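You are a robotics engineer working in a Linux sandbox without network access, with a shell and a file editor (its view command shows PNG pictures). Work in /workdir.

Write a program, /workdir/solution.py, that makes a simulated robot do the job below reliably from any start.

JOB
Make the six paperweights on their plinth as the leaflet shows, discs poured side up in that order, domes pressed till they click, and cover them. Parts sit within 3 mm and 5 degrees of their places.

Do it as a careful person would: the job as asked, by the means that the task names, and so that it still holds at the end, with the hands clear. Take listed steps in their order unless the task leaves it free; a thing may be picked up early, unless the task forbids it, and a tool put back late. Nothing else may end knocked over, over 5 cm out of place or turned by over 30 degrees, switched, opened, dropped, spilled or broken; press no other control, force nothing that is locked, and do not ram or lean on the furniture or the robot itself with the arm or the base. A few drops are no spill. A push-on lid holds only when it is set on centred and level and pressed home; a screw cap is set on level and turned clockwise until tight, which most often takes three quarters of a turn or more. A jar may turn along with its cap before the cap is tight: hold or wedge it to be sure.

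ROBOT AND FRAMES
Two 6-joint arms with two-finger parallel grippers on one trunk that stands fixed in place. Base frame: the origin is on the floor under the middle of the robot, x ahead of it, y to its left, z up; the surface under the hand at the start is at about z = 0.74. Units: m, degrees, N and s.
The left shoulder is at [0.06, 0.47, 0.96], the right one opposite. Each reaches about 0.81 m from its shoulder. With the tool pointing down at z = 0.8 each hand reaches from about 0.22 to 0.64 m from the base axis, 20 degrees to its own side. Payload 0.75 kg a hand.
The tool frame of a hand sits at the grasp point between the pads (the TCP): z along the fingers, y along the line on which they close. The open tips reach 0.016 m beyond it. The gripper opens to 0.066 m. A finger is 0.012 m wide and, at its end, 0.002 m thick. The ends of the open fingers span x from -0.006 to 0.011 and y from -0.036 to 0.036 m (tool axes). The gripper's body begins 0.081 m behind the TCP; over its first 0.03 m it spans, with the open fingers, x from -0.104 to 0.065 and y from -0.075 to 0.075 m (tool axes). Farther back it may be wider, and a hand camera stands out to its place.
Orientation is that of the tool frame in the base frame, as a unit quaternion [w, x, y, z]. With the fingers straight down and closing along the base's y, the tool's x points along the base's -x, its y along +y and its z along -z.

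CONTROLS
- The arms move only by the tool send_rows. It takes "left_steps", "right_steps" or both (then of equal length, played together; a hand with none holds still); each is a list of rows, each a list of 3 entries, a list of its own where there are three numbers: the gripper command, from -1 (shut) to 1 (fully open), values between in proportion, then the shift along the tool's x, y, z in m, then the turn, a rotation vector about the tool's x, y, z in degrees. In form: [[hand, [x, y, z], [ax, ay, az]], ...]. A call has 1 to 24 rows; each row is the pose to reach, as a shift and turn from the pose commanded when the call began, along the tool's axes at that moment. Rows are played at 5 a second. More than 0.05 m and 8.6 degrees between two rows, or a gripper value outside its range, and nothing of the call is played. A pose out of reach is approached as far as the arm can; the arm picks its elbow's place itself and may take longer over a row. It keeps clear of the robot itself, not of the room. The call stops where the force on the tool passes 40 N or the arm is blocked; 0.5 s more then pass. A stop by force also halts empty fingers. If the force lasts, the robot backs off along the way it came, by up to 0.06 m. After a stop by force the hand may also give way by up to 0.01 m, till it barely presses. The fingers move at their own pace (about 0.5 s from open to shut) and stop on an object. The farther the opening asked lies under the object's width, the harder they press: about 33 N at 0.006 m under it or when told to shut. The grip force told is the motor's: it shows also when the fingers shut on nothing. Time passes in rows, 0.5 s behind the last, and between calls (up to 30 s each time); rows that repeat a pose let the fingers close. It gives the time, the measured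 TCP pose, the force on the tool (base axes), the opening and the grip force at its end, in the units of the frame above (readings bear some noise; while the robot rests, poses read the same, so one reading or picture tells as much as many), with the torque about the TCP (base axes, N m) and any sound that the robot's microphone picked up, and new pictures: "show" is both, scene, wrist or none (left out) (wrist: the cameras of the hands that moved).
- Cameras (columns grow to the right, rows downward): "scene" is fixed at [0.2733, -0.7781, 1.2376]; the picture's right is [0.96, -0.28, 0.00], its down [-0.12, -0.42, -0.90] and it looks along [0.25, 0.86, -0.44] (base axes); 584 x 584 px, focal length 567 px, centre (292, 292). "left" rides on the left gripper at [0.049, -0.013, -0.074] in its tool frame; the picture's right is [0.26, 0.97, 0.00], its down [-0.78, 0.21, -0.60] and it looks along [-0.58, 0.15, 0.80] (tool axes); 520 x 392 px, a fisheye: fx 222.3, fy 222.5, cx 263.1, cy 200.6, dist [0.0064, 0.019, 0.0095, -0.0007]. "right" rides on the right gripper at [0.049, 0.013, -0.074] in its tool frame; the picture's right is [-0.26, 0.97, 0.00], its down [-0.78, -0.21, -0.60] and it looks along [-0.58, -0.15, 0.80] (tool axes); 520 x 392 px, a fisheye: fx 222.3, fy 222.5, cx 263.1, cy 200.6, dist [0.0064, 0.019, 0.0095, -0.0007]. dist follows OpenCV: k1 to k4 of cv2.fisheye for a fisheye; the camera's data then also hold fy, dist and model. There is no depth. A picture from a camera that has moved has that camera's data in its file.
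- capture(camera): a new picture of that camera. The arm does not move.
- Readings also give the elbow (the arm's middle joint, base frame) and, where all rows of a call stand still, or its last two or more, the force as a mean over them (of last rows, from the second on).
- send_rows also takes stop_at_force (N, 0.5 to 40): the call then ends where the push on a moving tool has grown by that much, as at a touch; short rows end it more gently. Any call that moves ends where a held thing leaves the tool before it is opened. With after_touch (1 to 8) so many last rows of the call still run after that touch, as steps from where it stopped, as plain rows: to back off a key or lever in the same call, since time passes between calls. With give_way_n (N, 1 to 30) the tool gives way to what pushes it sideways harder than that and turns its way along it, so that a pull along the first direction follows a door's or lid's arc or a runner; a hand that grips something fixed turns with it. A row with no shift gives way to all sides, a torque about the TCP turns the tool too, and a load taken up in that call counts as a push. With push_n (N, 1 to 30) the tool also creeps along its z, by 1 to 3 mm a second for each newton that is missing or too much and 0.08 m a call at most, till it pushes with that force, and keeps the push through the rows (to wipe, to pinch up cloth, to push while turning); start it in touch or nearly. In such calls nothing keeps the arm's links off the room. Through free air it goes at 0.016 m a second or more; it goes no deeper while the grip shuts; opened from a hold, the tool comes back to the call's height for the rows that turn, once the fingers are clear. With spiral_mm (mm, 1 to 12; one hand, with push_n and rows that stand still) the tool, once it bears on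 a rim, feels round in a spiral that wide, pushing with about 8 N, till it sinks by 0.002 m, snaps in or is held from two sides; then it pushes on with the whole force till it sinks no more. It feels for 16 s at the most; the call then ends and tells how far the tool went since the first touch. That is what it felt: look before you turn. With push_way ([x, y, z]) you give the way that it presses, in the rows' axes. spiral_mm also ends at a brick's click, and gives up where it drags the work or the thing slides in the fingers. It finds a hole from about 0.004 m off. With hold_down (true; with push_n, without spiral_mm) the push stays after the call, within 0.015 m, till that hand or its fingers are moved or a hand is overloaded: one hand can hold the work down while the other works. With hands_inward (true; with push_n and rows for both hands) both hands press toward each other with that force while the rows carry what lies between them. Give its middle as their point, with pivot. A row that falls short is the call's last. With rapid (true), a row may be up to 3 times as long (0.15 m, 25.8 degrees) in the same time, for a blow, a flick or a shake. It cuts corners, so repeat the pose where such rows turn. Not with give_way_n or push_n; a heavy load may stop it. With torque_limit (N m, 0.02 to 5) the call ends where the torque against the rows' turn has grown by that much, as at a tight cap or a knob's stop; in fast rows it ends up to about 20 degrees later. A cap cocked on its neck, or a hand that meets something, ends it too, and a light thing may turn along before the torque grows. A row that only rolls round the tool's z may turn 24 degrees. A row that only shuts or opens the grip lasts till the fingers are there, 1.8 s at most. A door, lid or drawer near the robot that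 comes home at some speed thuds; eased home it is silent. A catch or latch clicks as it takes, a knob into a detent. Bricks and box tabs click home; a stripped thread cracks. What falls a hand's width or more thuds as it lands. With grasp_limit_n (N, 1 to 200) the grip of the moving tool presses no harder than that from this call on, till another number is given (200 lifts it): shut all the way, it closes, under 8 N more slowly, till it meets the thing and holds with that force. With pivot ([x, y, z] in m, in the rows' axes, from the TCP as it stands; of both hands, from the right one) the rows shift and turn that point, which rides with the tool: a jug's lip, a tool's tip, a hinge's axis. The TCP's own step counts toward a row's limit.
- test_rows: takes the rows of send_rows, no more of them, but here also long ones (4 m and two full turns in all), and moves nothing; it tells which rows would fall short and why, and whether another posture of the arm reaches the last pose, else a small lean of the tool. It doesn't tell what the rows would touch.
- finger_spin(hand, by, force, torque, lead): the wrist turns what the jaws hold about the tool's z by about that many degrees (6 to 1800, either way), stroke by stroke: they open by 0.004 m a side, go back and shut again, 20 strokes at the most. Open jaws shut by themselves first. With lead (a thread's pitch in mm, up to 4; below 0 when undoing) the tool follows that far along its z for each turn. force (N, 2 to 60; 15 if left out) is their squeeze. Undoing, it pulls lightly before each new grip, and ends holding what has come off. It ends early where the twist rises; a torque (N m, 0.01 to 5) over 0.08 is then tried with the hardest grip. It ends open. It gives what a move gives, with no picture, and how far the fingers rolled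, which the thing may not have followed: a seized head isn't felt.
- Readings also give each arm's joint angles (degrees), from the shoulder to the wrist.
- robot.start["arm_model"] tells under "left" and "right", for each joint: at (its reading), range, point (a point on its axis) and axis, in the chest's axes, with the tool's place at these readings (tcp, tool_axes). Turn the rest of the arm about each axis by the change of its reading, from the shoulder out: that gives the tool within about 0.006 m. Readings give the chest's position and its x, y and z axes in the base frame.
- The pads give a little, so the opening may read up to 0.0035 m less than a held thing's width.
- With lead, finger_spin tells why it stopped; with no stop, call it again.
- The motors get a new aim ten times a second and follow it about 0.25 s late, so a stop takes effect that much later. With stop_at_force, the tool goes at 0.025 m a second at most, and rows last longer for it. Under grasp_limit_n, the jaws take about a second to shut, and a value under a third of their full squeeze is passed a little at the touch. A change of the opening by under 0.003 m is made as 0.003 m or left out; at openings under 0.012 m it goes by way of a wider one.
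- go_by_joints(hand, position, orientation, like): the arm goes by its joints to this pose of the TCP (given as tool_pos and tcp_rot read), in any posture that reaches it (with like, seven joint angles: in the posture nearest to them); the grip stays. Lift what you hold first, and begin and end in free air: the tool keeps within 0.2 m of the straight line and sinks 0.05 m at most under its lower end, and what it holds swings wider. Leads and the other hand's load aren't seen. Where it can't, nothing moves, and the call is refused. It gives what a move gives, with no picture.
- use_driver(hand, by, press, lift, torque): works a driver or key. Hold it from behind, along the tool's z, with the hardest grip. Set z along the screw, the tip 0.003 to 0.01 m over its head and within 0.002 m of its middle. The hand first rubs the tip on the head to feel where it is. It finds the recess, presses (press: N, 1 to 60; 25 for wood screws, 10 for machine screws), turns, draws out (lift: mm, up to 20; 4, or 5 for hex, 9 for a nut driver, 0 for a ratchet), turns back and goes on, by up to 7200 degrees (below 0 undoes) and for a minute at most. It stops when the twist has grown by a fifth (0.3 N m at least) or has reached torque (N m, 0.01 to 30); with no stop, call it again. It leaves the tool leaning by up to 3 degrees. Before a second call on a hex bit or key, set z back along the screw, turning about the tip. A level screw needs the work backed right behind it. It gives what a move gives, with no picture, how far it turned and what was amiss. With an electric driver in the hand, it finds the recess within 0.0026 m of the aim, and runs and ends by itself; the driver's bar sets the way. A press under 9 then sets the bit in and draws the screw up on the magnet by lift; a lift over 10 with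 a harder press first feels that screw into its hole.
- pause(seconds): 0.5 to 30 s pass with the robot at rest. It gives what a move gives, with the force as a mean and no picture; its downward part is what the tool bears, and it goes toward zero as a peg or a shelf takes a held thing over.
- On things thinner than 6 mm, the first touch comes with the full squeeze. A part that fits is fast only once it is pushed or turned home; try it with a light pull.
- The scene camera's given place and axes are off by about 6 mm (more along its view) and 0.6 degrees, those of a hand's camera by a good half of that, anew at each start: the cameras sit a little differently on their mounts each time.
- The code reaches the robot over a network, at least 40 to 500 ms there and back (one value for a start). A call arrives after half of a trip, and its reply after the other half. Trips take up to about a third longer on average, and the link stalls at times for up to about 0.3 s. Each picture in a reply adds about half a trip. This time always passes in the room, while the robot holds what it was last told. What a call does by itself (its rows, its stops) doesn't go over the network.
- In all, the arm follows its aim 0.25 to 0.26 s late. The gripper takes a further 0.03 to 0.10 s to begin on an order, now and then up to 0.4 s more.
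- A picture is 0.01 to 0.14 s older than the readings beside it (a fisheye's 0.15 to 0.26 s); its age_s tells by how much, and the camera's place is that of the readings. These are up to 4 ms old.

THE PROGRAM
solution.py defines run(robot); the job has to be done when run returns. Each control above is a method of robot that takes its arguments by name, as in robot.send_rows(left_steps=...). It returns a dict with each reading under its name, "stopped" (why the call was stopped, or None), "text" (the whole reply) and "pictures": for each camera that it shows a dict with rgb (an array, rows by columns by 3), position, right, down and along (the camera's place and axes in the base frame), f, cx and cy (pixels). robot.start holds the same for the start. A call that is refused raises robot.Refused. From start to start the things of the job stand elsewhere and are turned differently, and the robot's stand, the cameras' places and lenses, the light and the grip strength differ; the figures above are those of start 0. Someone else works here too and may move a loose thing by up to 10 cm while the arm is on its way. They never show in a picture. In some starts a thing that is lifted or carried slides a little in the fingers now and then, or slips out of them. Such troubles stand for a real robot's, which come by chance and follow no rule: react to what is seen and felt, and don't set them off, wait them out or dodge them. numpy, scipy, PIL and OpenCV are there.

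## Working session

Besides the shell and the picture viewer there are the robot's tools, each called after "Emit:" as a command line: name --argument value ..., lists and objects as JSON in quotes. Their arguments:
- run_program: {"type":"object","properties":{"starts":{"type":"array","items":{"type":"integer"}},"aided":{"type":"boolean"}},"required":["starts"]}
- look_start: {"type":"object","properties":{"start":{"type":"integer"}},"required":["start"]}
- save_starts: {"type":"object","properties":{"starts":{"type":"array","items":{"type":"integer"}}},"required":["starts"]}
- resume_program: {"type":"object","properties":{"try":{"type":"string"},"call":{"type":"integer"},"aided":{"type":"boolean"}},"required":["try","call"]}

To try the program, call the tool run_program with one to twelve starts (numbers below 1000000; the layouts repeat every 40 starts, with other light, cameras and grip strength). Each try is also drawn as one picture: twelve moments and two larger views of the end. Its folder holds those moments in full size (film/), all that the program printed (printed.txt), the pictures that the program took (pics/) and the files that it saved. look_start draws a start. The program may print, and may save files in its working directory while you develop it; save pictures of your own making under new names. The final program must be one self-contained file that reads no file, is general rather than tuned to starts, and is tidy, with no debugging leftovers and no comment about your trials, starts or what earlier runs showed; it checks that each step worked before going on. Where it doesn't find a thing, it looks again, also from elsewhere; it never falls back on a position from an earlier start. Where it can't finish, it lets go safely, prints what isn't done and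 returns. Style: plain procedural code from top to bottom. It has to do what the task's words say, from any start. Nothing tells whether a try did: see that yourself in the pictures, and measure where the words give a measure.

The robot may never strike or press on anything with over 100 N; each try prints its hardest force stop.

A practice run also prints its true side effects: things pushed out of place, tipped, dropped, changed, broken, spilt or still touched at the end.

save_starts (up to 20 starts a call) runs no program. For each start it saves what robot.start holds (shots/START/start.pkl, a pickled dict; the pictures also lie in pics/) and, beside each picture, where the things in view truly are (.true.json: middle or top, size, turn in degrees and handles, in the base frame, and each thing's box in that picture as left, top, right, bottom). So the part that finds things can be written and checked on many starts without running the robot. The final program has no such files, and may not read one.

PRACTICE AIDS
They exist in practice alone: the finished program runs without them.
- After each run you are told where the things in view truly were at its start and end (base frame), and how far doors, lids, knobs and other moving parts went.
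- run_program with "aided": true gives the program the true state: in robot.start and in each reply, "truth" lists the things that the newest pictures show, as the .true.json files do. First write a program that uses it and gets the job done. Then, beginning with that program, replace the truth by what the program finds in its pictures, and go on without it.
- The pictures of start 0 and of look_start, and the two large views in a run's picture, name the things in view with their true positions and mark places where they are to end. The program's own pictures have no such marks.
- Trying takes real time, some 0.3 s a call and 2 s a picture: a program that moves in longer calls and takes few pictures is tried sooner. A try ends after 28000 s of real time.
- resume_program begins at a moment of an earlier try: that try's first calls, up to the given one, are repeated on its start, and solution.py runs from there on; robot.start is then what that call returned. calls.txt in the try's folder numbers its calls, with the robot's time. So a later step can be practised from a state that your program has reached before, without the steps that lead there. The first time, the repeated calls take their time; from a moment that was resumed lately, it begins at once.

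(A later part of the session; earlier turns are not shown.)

View /workdir/v/a.png

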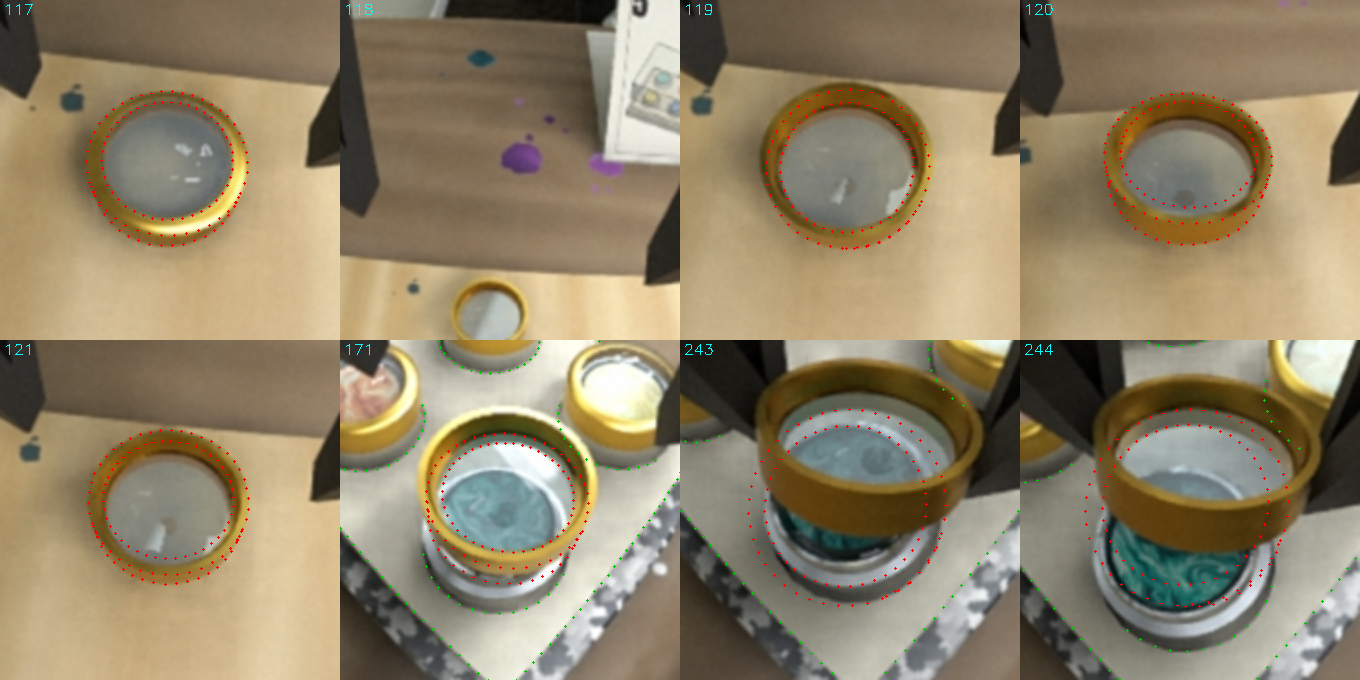

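```bash
cd /workdir && wc -l src/*.py && cat src/a_head.py src/b_kin.py src/c_vision.py
```

```text
  156 src/a_head.py
  118 src/b_kin.py
  150 src/c_vision.py
  163 src/d_plinth.py
  101 src/e_parts.py
  181 src/f_motion.py
  130 src/g_plinth_steps.py
  384 src/h_parts_steps.py
  178 src/i_cover.py
   47 src/j_run.py
 1608 total
"""Make six paperweights on their plinth, as the leaflet shows, and cover them.

The plinth is drawn to where both hands reach it upright, and serves as the gauge on which each arm
finds the errors of its joints. Every part is measured in the hand's camera before it is taken, again
in the hand over its place, and once more after it is let go. Lengths are in m, angles in degrees.
"""
import cv2
import numpy as np
from scipy import ndimage
from scipy.optimize import least_squares
from scipy.spatial.transform import Rotation

MM = 0.001
UP = np.array([0.0, 0.0, 1.0])
TABLE_Z, BOARD_Z, PLATE_Z = 0.740, 0.749, 0.765
TABLE_FROM = 0.197                               # the table's near edge
STAND_CLEARS = 0.266                             # from this x on, a hand gets down past the robot's stand
TRAVEL_Z = 0.835                                 # at this height the hand carries a part clear over the others
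FREE_AIR_Z = 0.85                                # above it, neither the hand nor its load touches anything
TIP = 16 * MM                                    # how far the fingertips reach beyond the TCP
FULL_OPENING = 66 * MM
PAD_X = 3 * MM                                   # the middle of the fingertips along the tool's x
FINGERTIPS = np.array([3.8 * MM, 0, TIP])        # where the shut fingers touch what is under them
# A finger in the tool's axes (mm), y counted from its pad: four corners about the tip, then the knuckle.
FINGER_OUTLINE = np.array([[-12.1, 2.4, -14], [-1.2, -0.6, 16], [8.9, -0.2, 16], [13.8, 16.2, -14],
                           [26, 25, -25], [32, 60, -35], [-10, 90, -75], [-40, 6, -70]])

PLATE_HALF = np.array([98.0, 65.0]) * MM         # the cream plate that holds the recesses
PLINTH_HALF = np.array([108.0, 75.0]) * MM
RECESS_RADIUS, RECESS_DEPTH, LEDGE_DEPTH = 22.1 * MM, 3.4 * MM, 10 * MM
COVER_HALF, COVER_WALL, COVER_HEIGHT = np.array([102.5, 69.5]) * MM, 3 * MM, 48.5 * MM
COVER_WEIGHT = 2.2                               # N
KNOB_Z = 58 * MM                                 # the underside of the cover's knob, over the cover's foot
# The leaflet's view from above, in the plinth's axes (x to the right, y to the back), in working order.
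PLACES = {'pink': (66, -33), 'blue': (0, -33), 'yellow': (-66, -33),
          'purple': (66, 33), 'orange': (0, 33), 'teal': (-66, 33)}
# The strips of the plate between two recesses, or a recess and its edge: their middle, direction and width (mm).
BRIDGES = ([((x, 0), 0, 22) for x in (-66, 0, 66)] + [((x, y), 0, 10) for x in (-66, 0, 66) for y in (-60, 60)]
           + [((x, y), 90, 22 if abs(x) < 66 else 10) for x in (-93, -33, 33, 93) for y in (-33, 33)])
HUES = {'pink': 328, 'blue': 220, 'yellow': 52, 'purple': 272, 'orange': 24, 'teal': 174}

# Round parts (mm): solids and hulls as (radius, bottom, top), and the circles that show as (radius, height).
SETTING_BODY = [(21.1, 0, 11.7), (18.1, 11.7, 18.6)]
SETTING_RIMS = [(21.1, 0), (21.1, 11.7), (18.1, 11.7), (18.1, 18.6), (15.9, 18.6)]
SHAPES = {
    'setting': dict(solids=SETTING_BODY, hull=SETTING_BODY, circles=SETTING_RIMS + [(15.9, 10)], bore=15.9),
    'filled': dict(solids=SETTING_BODY, hull=SETTING_BODY, circles=SETTING_RIMS, bore=15.9),
    'dome': dict(solids=[(21.25, 0, 10.5)], hull=[(21.5, 0, 11), (16, 11, 17), (10, 17, 22)],
                 circles=[(21.25, 0), (21.4, 10.5), (17.35, 11.05)]),
    'disc': dict(solids=[(15, 0, 7)], hull=[(15, 0, 7)], circles=[(14.8, 0), (14.8, 7)]),
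    'knob': dict(solids=[(6.5, -9, 0), (11, 0, 12)], hull=[(11, 0, 12)], circles=[(6.5, -9), (11, 0), (11, 12)]),
}
WIDTH = {'setting': 42 * MM, 'dome': 44 * MM, 'disc': 30 * MM, 'knob': 22 * MM}
CLEAR = {'setting': 0.38, 'dome': 0.4, 'disc': 0.5, 'knob': 0.4}       # how well a part's edges show, at the least
# For the search from above: between which radii (mm) a part's rims lie, how high on it, and on what level.
RIMS = {'setting': (15.5, 22, 12 * MM, 0.759), 'dome': (15.5, 22, 12 * MM, 0.759),
        'disc': (13.5, 16.5, 6 * MM, 0.759), 'knob': (9.5, 13.5, 7 * MM, 0.814)}
TIP_HEIGHT = {'setting': 6 * MM, 'dome': 3.5 * MM, 'disc': 4.3 * MM, 'knob': -MM}   # of the fingertips over its underside
SEAT_HEIGHT = {'setting': 0.0, 'disc': 10 * MM, 'dome': 12 * MM}       # over the floor of the recess
MOUTH_HEIGHT = {'setting': RECESS_DEPTH, 'disc': 18 * MM, 'dome': 18 * MM}   # where it would catch
# Stroke by stroke, how far (mm) a part is aimed past its seat and under that mouth.
STROKES = {'setting': [(3, 4), (5.5, 4.8), (8, 5.7)], 'disc': [(1, 1.5), (2.5, 1.5), (4, 1.5)],
           'dome': [(3, 5.5), (5, 8), (5, 10.5)]}
# Where it may be let go (mm): so far under the mouth and past the seat at the least, and so far off it at the most.
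READY = {'setting': (2.3, 0, 3.3), 'disc': (0.5, -1, 2.4), 'dome': (2.3, 0, 4.5)}
# A seated part: from what height (mm) it shows, by how much a level fit may fall short of a free one,
# and how far aside (mm), how high (mm) and how tilted it may look.
SEATED = {'setting': (3.4, 0.04, 3.3, 1.4, 4.5), 'disc': (6.5, 0.12, 4.5, 2.9, 8), 'dome': (-1, 0.04, 3.6, 3.9, 6.5)}
TIPPING = 10.0                                   # a part goes in tipped, so that its low edge finds the way

# Where a hand looks for loose parts; y counts toward its own side.
SEARCH_SPOTS = {'setting': [(0.46, 0.24), (0.59, 0.22), (0.5, 0.38)],
                'dome': [(0.46, 0.38), (0.59, 0.38), (0.5, 0.24)],
                'disc': [(0.49, 0.24), (0.58, 0.3), (0.49, 0.4)],
                'knob': [(0.6, 0.25), (0.6, 0.36), (0.48, 0.25)]}
WIDER_SEARCH = [(0.35, 0.28), (0.42, 0.1), (0.56, 0.08), (0.28, 0.12), (0.3, 0.4)]

JOINTS = [0, 1, 3, 4, 5, 6]                      # waist, shoulder, elbow, forearm roll, wrist pitch, wrist roll
UPPER_ARM, FOREARM, WRIST = 0.306, 0.300, 0.200
STRETCH = 0.962                                  # beyond it, the joints' friction reads as a hard push
SHOULDER_STOP = 80.0                             # the upper arm's largest angle from the vertical
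# How far a joint's aim has to lead it, turning up and turning down, and how that grows with its lever.
LEAD = np.array([[0.06, 0.34, -0.03, 0.14, 0.18, 0.18], [-0.16, 0.26, -0.75, -0.26, -0.11, -0.08]])
LEAD_PER_LEVER = np.array([[0, 1.5, 0, 0, 3.2, 0], [0, 4.4, 0, 0, 3.2, 0]])
STIFFNESS = np.array([38.0, 265.0, 227.0, 18.0, 37.0, 15.0])  # N m per radian


class Failed(Exception):
    """A step that could not be done."""


class Setback(Exception):
    """Something that calls for a new look and another try."""


class Slipped(Setback):
    """What was held has left the fingers."""


class BadGrip(Setback):
    """The held part has to be set down and taken anew."""


class PlinthMoved(Setback):
    """The plinth has to be looked for again."""


# ---------------------------------------------------------------- geometry

def turn(vector):
    """The rotation matrix of a rotation vector in radians."""
    return cv2.Rodrigues(np.asarray(vector, float))[0]


def turn_of(matrix):
    return Rotation.from_matrix(matrix).as_rotvec()


def yawed(angle):
    return turn(UP * np.radians(angle))


def yaw_of(matrix):
    return np.degrees(np.arctan2(matrix[1, 0], matrix[0, 0]))


def wrapped(angle, period=360.0):
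    return (angle + period / 2) % period - period / 2


def unit(vectors):
    return vectors / (np.linalg.norm(vectors, axis=-1, keepdims=True) + 1e-12)


def squared_up(columns):
    """The rotation matrix nearest to three roughly orthogonal axes."""
    u, _, vt = np.linalg.svd(np.array(columns, float).T)
    return u @ vt


def tilt_of(rot):
    return float(np.degrees(np.arccos(np.clip(rot[2, 2], -1, 1))))


def levelling(axis):
    """The least rotation that sets an axis upright."""
    return turn(unit(np.cross(axis, UP)) * np.arccos(np.clip(axis[2], -1, 1)))


def flat_distance(a, b):
    return float(np.hypot(a[0] - b[0], a[1] - b[1]))


def at_height(point, z):
    return np.array([point[0], point[1], z])


# ---------------------------------------------------------------- the arms' geometry

def make_arm(start, name):
    model = start['arm_model'][name]
    arm = dict(name=name, axis=unit(np.array(model['axis'], float))[JOINTS], point=np.array(model['point'])[JOINTS],
               zero=np.array(model['at'], float)[JOINTS], tcp=np.array(model['tcp']),
               tcp_axes=squared_up(model['tool_axes']), chest=np.array(start['chest position']),
               errors=np.zeros(6), lead=LEAD.copy(), load=np.zeros(6), grip=1.0, held=None, clicked=False, anchored=False,
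               sightings=[])
    arm['base'] = arm['chest'] + arm['point'][0]
    read_arm(arm, start)
    arm['aim'] = arm['joints'].copy()
    picture = start['pictures'][name]
    pos, rot = tool_pose(arm)
    arm['eye'] = rot.T @ (picture['position'] - pos)
    arm['eye_axes'] = rot.T @ squared_up([picture['right'], picture['down'], picture['along']])
    return arm


def chain(arm, joints):
    """The tool's position and rotation at these joint angles, and its motion per degree of each."""
    rot, pos, axes, points = np.eye(3), arm['chest'], [], []
    for axis, point, angle in zip(arm['axis'], arm['point'], joints - arm['zero']):
        axes.append(rot @ axis)
        points.append(rot @ point + pos)
        step = turn(axis * np.radians(angle))
        pos = pos + rot @ (point - step @ point)
        rot = rot @ step
    pos = pos + rot @ arm['tcp']
    return pos, rot @ arm['tcp_axes'], np.radians(np.hstack([np.cross(axes, pos - np.array(points)), axes]).T)


def solve_joints(arm, pos, rot, joints):
    """The joint angles near the given ones that put the tool at this pose."""
    for _ in range(40):
        now, axes, jacobian = chain(arm, joints)
        miss = np.r_[pos - now, turn_of(rot @ axes.T)]
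        if np.abs(miss).max() < 2e-6:
            break
        step = np.linalg.lstsq(jacobian, miss, rcond=None)[0]
        joints = joints + step / max(1.0, np.abs(step).max() / 15)
    return joints


def solve_point(arm, point, to, joints):
    """The joint angles that take a point of the tool to a place by the waist, shoulder and wrist pitch alone."""
    joints, used = joints.copy(), [0, 1, 4]
    for _ in range(6):
        pos, rot, jacobian = chain(arm, joints)
        moves = jacobian[:3] + np.cross(jacobian[3:].T, rot @ point).T
        joints[used] += np.linalg.solve(moves[:, used], to - pos - rot @ point)
    return joints


def read_arm(arm, reply):
    """Take the joint angles from a reply, refined by the tool's pose, since both are rounded."""
    name = arm['name']
    joints = np.array(reply[name + '_joint angles'])[JOINTS]
    pos, rot, jacobian = chain(arm, joints)
    told = Rotation.from_quat(np.roll(reply[name + '_tcp_rot'], -1)).as_matrix()
    miss = np.r_[reply[name + '_tool_pos'] - pos, turn_of(told @ rot.T), np.zeros(6)]
    noise = np.repeat([0.1 * MM, np.radians(0.05), 0.035, 0.035], 3)
    arm['joints'] = joints + np.linalg.lstsq(np.vstack([jacobian, np.eye(6)]) / noise[:, None], miss / noise, rcond=None)[0]
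    arm['opening'] = reply[name + '_opening']


def tool_pose(arm):
    """Where the tool truly is, as far as the errors of the joints are known."""
    return chain(arm, arm['joints'] + arm['errors'])[:2]


def bearing(arm, point):
    return np.degrees(np.arctan2(point[1] - arm['base'][1], point[0] - arm['base'][0]))


def outward(arm, point):
    return unit(at_height(point - arm['base'], 0))


def pointing_down(arm, point, roll=0.0, lean=0.0):
    """The tool's rotation over a point: the camera toward the shoulder, then rolled, then leaning outward."""
    return yawed(bearing(arm, point)) @ turn([0, -np.radians(lean), 0]) @ yawed(roll) @ np.diag([-1.0, 1.0, -1.0])


def gripping(arm, point, roll=0.0, lean=0.0):
    """Like pointing_down, but leaning about the line on which the fingers close, so that this stays level."""
    return yawed(roll) @ pointing_down(arm, point, 0.0, lean)


def attitude(arm, point, rot):
    """The roll and the lean for which pointing_down comes nearest to a rotation."""
    local = yawed(-bearing(arm, point)) @ rot @ np.diag([-1.0, 1.0, -1.0])
    return yaw_of(local), np.degrees(np.arcsin(-local[0, 2]))


def can_reach(arm, pos, rot, pitch=-90.0):
    """Whether the arm reaches a pose with the shoulder short of its stop and the wrist pitched down so far."""
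    wrist = pos - WRIST * rot[:, 2] - arm['chest'] - arm['point'][1]
    span = np.linalg.norm(wrist)
    if span > STRETCH * (UPPER_ARM + FOREARM):
        return False
    shoulder = np.arccos(wrist[2] / span) - np.arccos((UPPER_ARM ** 2 + span ** 2 - FOREARM ** 2) / (2 * UPPER_ARM * span))
    outward = unit(at_height(wrist, 0))
    forearm = unit(wrist - UPPER_ARM * (np.sin(shoulder) * outward + np.cos(shoulder) * UP))
    under = np.cross(np.cross(UP, outward), forearm)
    return np.degrees(shoulder) - arm['errors'][1] < SHOULDER_STOP and under @ rot[:, 2] >= np.sin(np.radians(pitch))


def least_lean(arm, point, roll=0.0):
    return next((lean for lean in range(50) if can_reach(arm, point, pointing_down(arm, point, roll, lean))), 50)



def within_reach(arm, pos, rot):
    """A position, drawn in toward the shoulder by as little as brings it within reach."""
    places = [pos - back * MM * outward(arm, pos) for back in range(0, 200, 2)]
    return next((place for place in places if can_reach(arm, place, rot)), pos)

# ---------------------------------------------------------------- pictures

def make_view(arm, picture):
    """A picture with the best known place of its camera."""
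    pos, rot = tool_pose(arm)
    view = dict(image=cv2.GaussianBlur(picture['rgb'].astype(np.float32), (0, 0), 0.6),
                focal=np.array([picture['f'], picture['fy']]), centre=np.array([picture['cx'], picture['cy']]),
                lens=np.r_[picture['dist'][::-1], 1.0], joints=arm['joints'].copy(), opening=arm['opening'],
                tool_pos=pos, tool_rot=rot, pos=pos + rot @ arm['eye'], rot=rot @ arm['eye_axes'])
    view['free'] = free_pixels(view, arm['held'])
    view['glare'] = cv2.erode((view['image'].min(2) > 238).astype(np.uint8), np.ones((3, 3), np.uint8))
    return view


def project(view, points):
    local = (points - view['pos']) @ view['rot']
    off_axis = np.hypot(local[..., 0], local[..., 1]) + 1e-9
    angle = np.minimum(np.arctan2(off_axis, local[..., 2]), 1.5)
    scale = angle * np.polyval(view['lens'], angle ** 2) / off_axis
    return local[..., :2] * scale[..., None] * view['focal'] + view['centre']


def sample(image, pixels, mode=cv2.INTER_LINEAR):
    grid = pixels.astype(np.float32)
    return cv2.remap(image, grid if grid.ndim == 3 else grid[None], None, mode)


def is_free(view, points):
    return sample(view['free'], project(view, points), cv2.INTER_NEAREST).reshape(points.shape[:-1]) > 0


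def free_pixels(view, held):
    """The mask of the pixels that show the room: within the lens's circle, past the fingers and what they hold."""
    free = np.zeros(view['image'].shape[:2], np.uint8)
    cv2.circle(free, tuple(int(c) for c in view['centre']), 240, 1, -1)
    free[:4] = free[-4:] = 0
    for side in (-1, 1):
        corners = (FINGER_OUTLINE * MM + [0, view['opening'] / 2, 0]) * [1, side, 1]
        outline = np.concatenate([np.linspace(a, b, 8) for a, b in zip(corners, np.roll(corners, -1, 0))])
        pixels = project(view, outline @ view['tool_rot'].T + view['tool_pos']).round().astype(np.int32)
        cv2.fillPoly(free, [pixels], 0)
        cv2.polylines(free, [pixels], True, 0, 7)
    if held:
        rings = [circle_edges((r + 2) * MM, z * MM, 24)[:, :3] for r, *heights in SHAPES[held['kind']]['hull'] for z in heights]
        pixels = project(view, (np.vstack(rings) @ held['rot'].T + held['pos']) @ view['tool_rot'].T + view['tool_pos'])
        cv2.fillConvexPoly(free, cv2.convexHull(pixels.round().astype(np.int32)), 0)
    return free


def top_view(view, centre, half, z, step=MM):
    """The picture laid onto the level z: colours, what is seen of it, and each cell's place."""
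    x, y = np.meshgrid(*[c + np.arange(-h, h, step) for c, h in zip(centre, half)], indexing='ij')
    cells = np.stack([x, y, np.full_like(x, z)], -1)
    return sample(view['image'], project(view, cells)), is_free(view, cells), cells


# An edge model has a row for each point: its place, the edge's direction, and 1 if the picture is
# brighter to the left of that direction as seen from above, -1 if darker, 0 if it may be either.

def line_edges(a, b, count, sign=0):
    a, b = np.asarray(a, float), np.asarray(b, float)
    points = a + (np.arange(count)[:, None] + 0.5) / count * (b - a)
    return np.c_[points, np.tile(unit(b - a), (count, 1)), np.full(count, sign)]


def circle_edges(radius, z, count, sign=0, centre=(0.0, 0.0)):
    angle = (np.arange(count) + 0.5) * 2 * np.pi / count
    c, s, none = np.cos(angle), np.sin(angle), np.zeros(count)
    return np.stack([centre[0] + radius * c, centre[1] + radius * s, none + z, -s, c, none, none + sign], 1)


def box_edges(half, z, counts, sign=0):
    corners = [np.r_[half * way, z] for way in ((-1, -1), (1, -1), (1, 1), (-1, 1))]
    return np.vstack([line_edges(corners[i], corners[(i + 1) % 4], counts[i % 2], sign) for i in range(4)])


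def edge_evidence(view, image, points, tangents, signs, reach, faint):
    """For each point, how much the picture looks like its edge at each quarter pixel across it."""
    pixels = project(view, points)
    along = unit(project(view, points + tangents * 0.1 * MM) - pixels)
    across = np.stack([along[:, 1], -along[:, 0]], 1)
    steps = np.arange(-4 * reach - 3, 4 * reach + 4) / 4
    grid = pixels[:, None] + steps[:, None] * across[:, None]
    strip = sum(sample(image, grid + k * along[:, None], cv2.INTER_CUBIC) for k in (-1, 0, 1)) / 3
    slope = (strip[:, 6:] - strip[:, :-6]).reshape(len(points), len(steps) - 6, -1) / 1.5
    slope = np.where(signs[:, None] == 0, np.sqrt((slope ** 2).mean(2)), np.maximum(0, slope.mean(2) * signs[:, None]))
    crest = ndimage.maximum_filter1d(slope, 13, axis=1) + 1e-6
    evidence = slope / (slope + faint) * (slope / crest) ** 3
    evidence[:, [0, -1]] = 0
    return pixels, across, evidence


def best_shift(evidence, gain, start, tries):
    """The change of the parameters, in standard deviations, that lays the most points on edges."""
    random = np.random.default_rng(0)
    weights, axes = np.linalg.eigh(gain.T @ gain / len(gain))
    rows = np.arange(len(gain)) * evidence.shape[1]
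    middle, last = evidence.shape[1] // 2, evidence.shape[1] - 1
    best = np.zeros((1, gain.shape[1]))
    for stride, blur in ((middle / 10, 1.0), (1.5, 0.7), (0.8, 0.4), (0.4, 0.25), (0.2, 0.25), (0.07, 0.25)):
        table = ndimage.gaussian_filter1d(evidence, 4 * blur, axis=1).ravel()
        width = 1 / np.sqrt(np.maximum(weights, 0) / stride ** 2 + 1 / min(1.2, stride) ** 2)
        count = tries if len(best) == 1 else tries // 4
        trial = best[np.arange(count) % len(best)] + random.standard_normal((count, len(width))) * width @ axes.T
        trial = np.vstack([best, trial])
        index = np.clip(trial @ (4 * gain.T) + (middle + 0.5), 0, last).astype(np.int32)
        score = 0.5 * table[index + rows].sum(1) - 0.5 * ((trial + start) ** 2).sum(1)
        best = trial[np.argsort(-score)[:30]]
    return best[0]


def fit_edges(view, model, pos, rot, spread, image=None, faint=4.0, tries=4000, masked=True):
    """Move an edge model till it lies on the picture's edges.

    model(pos, rot) gives the edges that can be seen at that pose. The rows of spread are the ways in
    which the pose may be off (turn and shift, base axes), each by one standard deviation.
    Gives the pose, how well its edges show (0 to 1), and how many of its points were in view.
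    """
    image = view['image'] if image is None else image
    state = np.zeros(len(spread))
    found = dict(pos=pos, rot=rot, quality=0.0, count=0)
    for most in (40, 6, 3):
        edges = model(found['pos'], found['rot'])
        arms, tangents = edges[:, :3] @ found['rot'].T, edges[:, 3:6] @ found['rot'].T
        keep = is_free(view, arms + found['pos']) if masked and len(edges) else np.ones(len(edges), bool)
        if keep.sum() < 12:
            return dict(found, quality=0.0, count=0)
        points, arms = arms[keep] + found['pos'], arms[keep]
        moves = np.cross(spread[:, None, :3], arms) + spread[:, None, 3:]
        slides = (project(view, points + 0.01 * moves) - project(view, points)) * 100
        reach = int(np.clip(2.5 * np.sqrt((slides ** 2).sum((0, 2)).mean()) + 2, 3, most))
        pixels, across, evidence = edge_evidence(view, image, points, tangents[keep], edges[keep, 6], reach, faint)
        gain = (slides * across).sum(2).T
        shift = best_shift(evidence, gain, state, tries if most > 6 else min(tries, 2400))
        state = state + shift
        index = np.clip(4 * (gain @ shift + reach) + 0.5, 0, 8 * reach).astype(int)
        change = state @ spread
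        telling = sample(view['glare'], pixels + across * (gain @ shift)[:, None], cv2.INTER_NEAREST)[0] == 0
        found = dict(pos=pos + change[3:], rot=turn(change[:3]) @ rot, count=int(telling.sum()),
                     quality=float(evidence[np.arange(len(points)), index] @ telling / max(telling.sum(), 1)))
    found['edges'] = edges[keep]  #DBG
    return found


def spread_of(turns, shifts, axes=np.eye(3)):
    """The spread of a pose from its errors about (degrees) and along (mm) the given axes."""
    rows = [np.r_[np.radians(t) * axis, 0, 0, 0] for t, axis in zip(turns, axes.T) if t]
    return np.array(rows + [np.r_[0, 0, 0, s * MM * axis] for s, axis in zip(shifts, axes.T) if s])
```

```bash
cd /workdir && cat src/d_plinth.py src/e_parts.py
```

```text
# ---------------------------------------------------------------- edge models

def crosses_cylinder(points, eye, radius, low, high):
    """Whether the lines from the points to the eye pass through an upright cylinder about the origin."""
    way = eye - points
    rise = np.maximum(way[:, 2], 1e-6)
    first, last = np.maximum((low - points[:, 2]) / rise, 0), np.minimum((high - points[:, 2]) / rise, 1)
    nearest = -(points[:, :2] * way[:, :2]).sum(1) / ((way[:, :2] ** 2).sum(1) + 1e-12)
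    closest = points[:, :2] + np.clip(nearest, first, last)[:, None] * way[:, :2]
    return (last > first) & (np.linalg.norm(closest, axis=1) < radius)


def in_sight(view, points, others):
    """Which points are not hidden by the given parts."""
    clear = np.ones(len(points), bool)
    for other in others:
        for radius, low, high in np.array(SHAPES[other['kind']]['hull']) * MM:
            clear &= ~crosses_cylinder((points - other['pos']) @ other['rot'], (view['pos'] - other['pos']) @ other['rot'],
                                       radius + 0.3 * MM, low, high + 0.3 * MM)
    return clear


def part_edges(kind, eye, count=44):
    """The circles and flanks of a round part that face an eye, all from the middle of its underside."""
    shape = SHAPES[kind]
    edges = [circle_edges(r * MM, z * MM, count) for r, z in shape['circles']]
    for radius, low, high in np.array(shape['solids']) * MM:
        if np.hypot(*eye[:2]) > 1.5 * radius:
            for way in (-1, 1):
                angle = np.arctan2(eye[1], eye[0]) + way * np.arccos(radius / np.hypot(*eye[:2]))
                x, y = radius * np.cos(angle), radius * np.sin(angle)
                edges.append(line_edges([x, y, low], [x, y, high], count // 14))
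    edges = np.vstack(edges)
    points, hidden = edges[:, :3], np.zeros(len(edges), bool)
    for radius, low, high in np.array(shape['solids']) * MM:
        hidden |= crosses_cylinder(points, eye, radius - 0.03 * MM, low, high - 0.03 * MM)
    if 'bore' in shape:
        mouth = points + (eye - points) * ((high - points[:, 2]) / (eye[2] - points[:, 2]))[:, None]
        inside = np.hypot(*points[:, :2].T) < (shape['bore'] + 0.1) * MM
        hidden[inside] = np.hypot(*mouth[inside, :2].T) > (shape['bore'] + 0.01) * MM
    return edges[~hidden]


def fit_part(view, kind, pos, rot, spread, others=(), above=-1.0, tries=6000, masked=True):
    """Fit a round part, less what other parts hide and what lies under a height on it."""
    def model(place, axes):
        edges = part_edges(kind, (view['pos'] - place) @ axes)
        return edges[in_sight(view, edges[:, :3] @ axes.T + place, others) & (edges[:, 2] > above)]
    return dict(fit_edges(view, model, pos, rot, spread, faint=4.0, tries=tries, masked=masked), kind=kind)


def slot_centre(colour):
    return np.r_[PLACES[colour], 0] * MM


def parts_on(pos, rot, made):
    """The parts that stand on the plinth; made lists, by colour, the kinds that are in place."""
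    return [dict(kind=kind, colour=colour, pos=pos + rot @ (slot_centre(colour) + (SEAT_HEIGHT[kind] - RECESS_DEPTH) * UP), rot=rot)
            for colour, kinds in made.items() for kind in kinds if kind != 'disc']


def fit_plinth(view, pos, rot, spread, made):
    """Fit the plate's edge and the rims of the recesses, less what the parts hide."""
    edges = np.vstack([box_edges(PLATE_HALF, 0, (56, 38), 1)] + [circle_edges(RECESS_RADIUS, 0, 36, -1, slot_centre(c)) for c in PLACES])

    def model(place, axes):
        return edges[in_sight(view, edges[:, :3] @ axes.T + place, parts_on(place, axes, made))]
    finished = sum(len(kinds) for kinds in made.values()) == 18       # the cover may then dim the plate
    return fit_edges(view, model, pos, rot, spread, view['image'].min(2), faint=2.5 if finished else 5.0, tries=16000)


# ---------------------------------------------------------------- finding the plinth

def sight_axes(view, point):
    """Axes whose z runs from the camera to a point."""
    along = unit(point - view['pos'])
    across = unit(np.cross(view['rot'][:, 1], along))
    return np.stack([across, np.cross(along, across), along], 1)


def facing(rot, yaw):
    """Of the two turns in which the plinth looks the same, the one nearer to a yaw."""
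    return rot if abs(wrapped(yaw_of(rot) - yaw)) <= 90 else rot @ yawed(180)


def speckle(view, fit):
    """How much the brightness varies along the border of a fitted plate: granite is speckled, wood is smooth."""
    ring = box_edges(PLATE_HALF + 4 * MM, -3.5 * MM, (56, 38))[:, :3] @ fit['rot'].T + fit['pos']
    brightness = sample(view['image'], project(view, ring))[0].mean(1)[is_free(view, ring)]
    return float(np.median(np.abs(np.diff(brightness)))) if len(brightness) > 30 else 0.0


def search_plinth(view, last_yaw, made):
    """Look all over the table's middle for a bright plate with a darker border; gives the best fit, or None."""
    step = 3 * MM
    colours, seen, cells = top_view(view, (0.46, 0.02), (0.32, 0.3), PLATE_Z, step)
    pale, seen = colours.min(2) * seen, seen.astype(np.float32)
    grid = np.stack(np.meshgrid(*[np.arange(-48, 49) * step] * 2, indexing='ij'), -1)
    guesses = []
    for yaw in range(0, 180, 5):
        beyond = (np.abs(grid @ yawed(yaw)[:2, :2]) - PLATE_HALF).max(2)
        means = []
        for zone in ((beyond < -4 * MM) & (beyond > -25 * MM), (beyond > 3 * MM) & (beyond < 14 * MM)):
            kernel = zone.astype(np.float32) / zone.sum()
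            share = cv2.filter2D(seen, -1, kernel, borderType=cv2.BORDER_CONSTANT)
            means.append(cv2.filter2D(pale, -1, kernel, borderType=cv2.BORDER_CONSTANT) / (share + 1e-3))
        score = (means[0] - means[1]) * np.minimum(share, 0.7)
        spot = np.unravel_index(score.argmax(), score.shape)
        guesses.append((score[spot], yaw, cells[spot]))
    tried, fits = [], []
    for _, yaw, pos in sorted(guesses, key=lambda guess: -guess[0]):
        if len(tried) < 4 and all(flat_distance(pos, p) > 0.02 or abs(wrapped(yaw - y, 180)) > 12 for p, y in tried):
            tried.append((pos, yaw))
            spread = np.vstack([spread_of([4, 4, 4], [0, 0, 0]), spread_of([0, 0, 0], [5, 5, 16], sight_axes(view, pos))])
            fits.append(fit_plinth(view, pos, facing(yawed(yaw), last_yaw), spread, made))
    note('search', [(f['quality'], f['count'], speckle(view, f)) for f in fits])  #DBG
    fits = [fit for fit in fits if fit['quality'] > 0.4 and fit['count'] > 90 and speckle(view, fit) > 2.8]
    return max(fits, key=lambda fit: fit['quality'] * np.sqrt(fit['count'] * min(speckle(view, fit), 8)), default=None)


# ---------------------------------------------------------------- calibration

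def calibrate_eye(arm, views):
    """Find where the camera sits on the hand, from the outline of the open fingers."""
    corners = FINGER_OUTLINE[:4] * MM + [0, views[0]['opening'] / 2, 0]
    edges = np.vstack([line_edges(corners[i] * [1, side, 1], corners[i + 1] * [1, side, 1], count, side)
                       for side in (-1, 1) for i, count in enumerate((14, 8, 14))])
    view = views[0]
    fit = fit_edges(view, lambda pos, rot: edges, view['tool_pos'], view['tool_rot'],
                    spread_of([0.15, 0.15, 0.15], [3.5, 3.5, 3.5]), np.max([v['image'] for v in views], 0),
                    faint=10.0, tries=30000, masked=False)
    note('eye', arm['name'], fit['quality'], view['tool_rot'].T @ (fit['pos'] - view['tool_pos']) / MM)  #DBG
    if fit['quality'] > 0.45:
        arm['eye'] = view['tool_rot'].T @ (view['pos'] - fit['pos'])
    return fit['quality'] > 0.45


def record_sighting(arm, view, fit, stand):
    """Keep where the plate's corners lay for the camera; stand tells apart the plinth's places."""
    corners = np.array([[x * PLATE_HALF[0], y * PLATE_HALF[1], 0] for x in (-1, 1) for y in (-1, 1)]) * 0.7
    arm['sightings'].append(dict(joints=view['joints'], stand=stand, corners=corners,
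                                 seen=(corners @ fit['rot'].T + fit['pos'] - view['pos']) @ view['rot'],
                                 pose=np.r_[fit['pos'][:2] / MM, yaw_of(fit['rot'])]))


def calibrate_joints(arm):
    """Find the joints' errors that make all sightings agree on a level plate; gives its latest pose."""
    stands = {s['stand']: s['pose'] for s in arm['sightings']}

    def misses(x):
        poses = dict(zip(stands, x[5:].reshape(-1, 3)))
        out = [x[:5] / 3.0]
        for s in arm['sightings']:
            pos, rot, _ = chain(arm, s['joints'] + np.r_[0, x[:5]])
            plate = s['corners'] @ yawed(poses[s['stand']][2]).T + np.r_[poses[s['stand']][:2] * MM, PLATE_Z]
            out.append(((s['seen'] @ arm['eye_axes'].T + arm['eye']) @ rot.T + pos - plate).ravel() / (2 * MM))
        return np.concatenate(out)
    answer = least_squares(misses, np.r_[arm['errors'][1:], np.ravel(list(stands.values()))], loss='soft_l1')
    x = answer.x
    note('joints', arm['name'], x[:5], x[-3:], 'rms', np.sqrt((answer.fun[5:].reshape(-1, 12) ** 2).mean(1)) * 2)  #DBG
    arm['errors'] = np.r_[0, x[:5]]
    return np.r_[x[-3:-1] * MM, PLATE_Z], yawed(x[-1])


# ---------------------------------------------------------------- finding the round parts

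def colours_at(view, fit, radius, z, near_side=False):
    """The colours on a circle of a fitted part, as far as they are in view."""
    ring = circle_edges(radius * MM, z * MM, 36)[:, :3] @ fit['rot'].T
    keep = is_free(view, ring + fit['pos'])
    if near_side:
        keep &= unit(at_height(view['pos'] - fit['pos'], 0)) @ ring.T > 0.3 * radius * MM
    return sample(view['image'], project(view, ring + fit['pos']))[0][keep]


def warmth(colours):
    """About 0 for steel, 0.4 for wood and 1 for brass."""
    return np.log((colours[..., 0] + 8) / (colours[..., 2] + 8))


def name_part(view, fit):
    """What a fitted round thing is, by its colours: a setting, a dome, a disc's colour, the cover's knob, or None."""
    if fit['kind'] == 'knob':
        colours = np.vstack([colours_at(view, fit, r, 12) for r in (5, 9)] + [colours_at(view, fit, 11, 6, True)])
        fit['tone'] = np.percentile(warmth(colours), [30, 70]) if len(colours) else 0  #DBG
        return 'knob' if len(colours) > 40 and np.percentile(warmth(colours), 70) > 0.7 else None
    if fit['kind'] == 'disc':
        colours = np.vstack([colours_at(view, fit, r, 7) for r in (5, 9, 12.5)] + [colours_at(view, fit, 15, 4.5, True)])
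        if len(colours) < 40:
            return None
        hue, saturation, _ = cv2.cvtColor(np.clip(colours[None], 0, 255) / 255, cv2.COLOR_RGB2HSV)[0].T
        vivid = saturation >= np.percentile(saturation, 70)
        mean = (saturation * np.exp(1j * np.radians(hue)))[vivid].mean()
        fit['tone'] = (np.degrees(np.angle(mean)) % 360, abs(mean))  #DBG
        return min(HUES, key=lambda c: abs(wrapped(np.degrees(np.angle(mean)) - HUES[c]))) if abs(mean) > 0.2 else None
    ring = np.vstack([colours_at(view, fit, 20, 11.5), colours_at(view, fit, 21.3, 8, True)])
    middle = np.vstack([colours_at(view, fit, r, 15) for r in (7, 13)])
    if min(len(ring), len(middle)) < 16:
        return None
    fit['tone'] = (np.percentile(warmth(ring), 70), np.median(warmth(middle)))  #DBG
    if np.percentile(1 - (ring[:, 2] + 8) / (ring[:, 1] + 8), 70) > 0.33 and np.percentile(warmth(ring), 70) > np.median(warmth(middle)) + 0.33:
        return 'dome'
    return 'setting' if np.median(warmth(middle)) < 0.27 else None


def round_spots(view, centre, radii, z):
    """The places on a level about which edges run in circles between two radii (mm), the clearest first."""
    step = 1.25 * MM
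    colours, seen, cells = top_view(view, centre, (0.2, 0.2), z, step)
    colours = cv2.GaussianBlur(colours, (0, 0), 0.8)
    slope = cv2.Sobel(colours, -1, 0, 1) / 8 + 1j * cv2.Sobel(colours, -1, 1, 0) / 8
    doubled = (slope ** 2).mean(2) / ((np.abs(slope) ** 2).mean(2) + 6) * seen
    grid = np.add.outer(np.arange(-20, 21), 1j * np.arange(-20, 21)) * step / MM
    ring = (np.abs(grid) >= radii[0]) & (np.abs(grid) <= radii[1])
    kernel = ring * np.exp(2j * np.angle(grid)) / ring.sum()
    score = sum(cv2.filter2D(np.float32(part(doubled)), -1, np.float32(part(kernel))) for part in (np.real, np.imag))
    peaks = (score == ndimage.maximum_filter(score, 25)) & (score > 0.22)
    return cells[peaks][np.argsort(-score[peaks])[:20]]


def fit_tipped(view, level, place):
    """Fit a part anew as if it leant on something, to any side, with its rim where a level fit has it."""
    fits, rim = [], RIMS[level['kind']][2]
    for side in range(0, 360, 60):
        rot, tilts = turn(np.radians(18) * yawed(side)[:, 0]), spread_of([7, 7, 0], [0, 0, 0])
        tilts[:, 3:] = np.cross(rim * rot[:, 2], tilts[:, :3])
        fits.append(fit_part(view, level['kind'], level['pos'] + rim * (UP - rot[:, 2]), rot, np.vstack([tilts, place]), tries=12000))
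    return fits


def measure_part(view, kind, pos, rot, doubt, tries=6000, slack=2.5, thorough=False):
    """Fit and name a part, level if that explains the picture, or else tilted. Its place is least sure along doubt."""
    place = np.vstack([spread_of([0, 0, 0], [slack, slack, 1.5]), np.r_[0, 0, 0, doubt]])
    level, *tilted = [fit_part(view, kind, pos, axes, np.vstack([spread_of([tilt, tilt, 0], [0, 0, 0]), place]), tries=count)
                      for axes, tilt, count in ((np.eye(3), 1, tries), (rot, 12, 2 * tries))]
    if thorough and level['quality'] < CLEAR[kind] + 0.12:
        tilted += fit_tipped(view, level, place)
    fit = max(tilted, key=lambda fit: fit['quality'])
    fit = fit if fit['quality'] > level['quality'] + 0.04 else level
    return dict(fit, name=name_part(view, fit), doubt=unit(fit['pos'] - view['pos']) * np.linalg.norm(doubt))


def is_clear(fit, margin=0.0):
    """Whether a fit shows a part of its kind clearly enough to believe it."""
    named = fit['name'] in HUES if fit['kind'] == 'disc' else fit['name'] == fit['kind']
    return named and fit['count'] > 30 and fit['quality'] > CLEAR[fit['kind']] + margin


def is_on(plinth, point, margin=0.0):
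    return (np.abs((point - plinth[0]) @ plinth[1])[:2] < PLINTH_HALF + margin).all()


def find_parts(view, centre, kind, plinth):
    """Fit a part of a kind to every round thing that a picture shows about a place."""
    *radii, rim, level = RIMS[kind]
    fits = []
    for spot in round_spots(view, centre, radii, level):
        sight = unit(spot - view['pos'])
        raised = spot + sight * (0.012 if kind == 'knob' else 0.009 + rim) / sight[2]
        pos = (raised if is_on(plinth, raised) else spot) - rim * UP
        doubt, tries, slack = (10, 9000, 4.0) if kind == 'knob' else (7, 3000, 2.5)
        fits.append(measure_part(view, kind, pos, np.eye(3), doubt * MM * sight, tries, slack))
    return [fit for fit in fits if fit['name'] and fit['count'] > 30]
```

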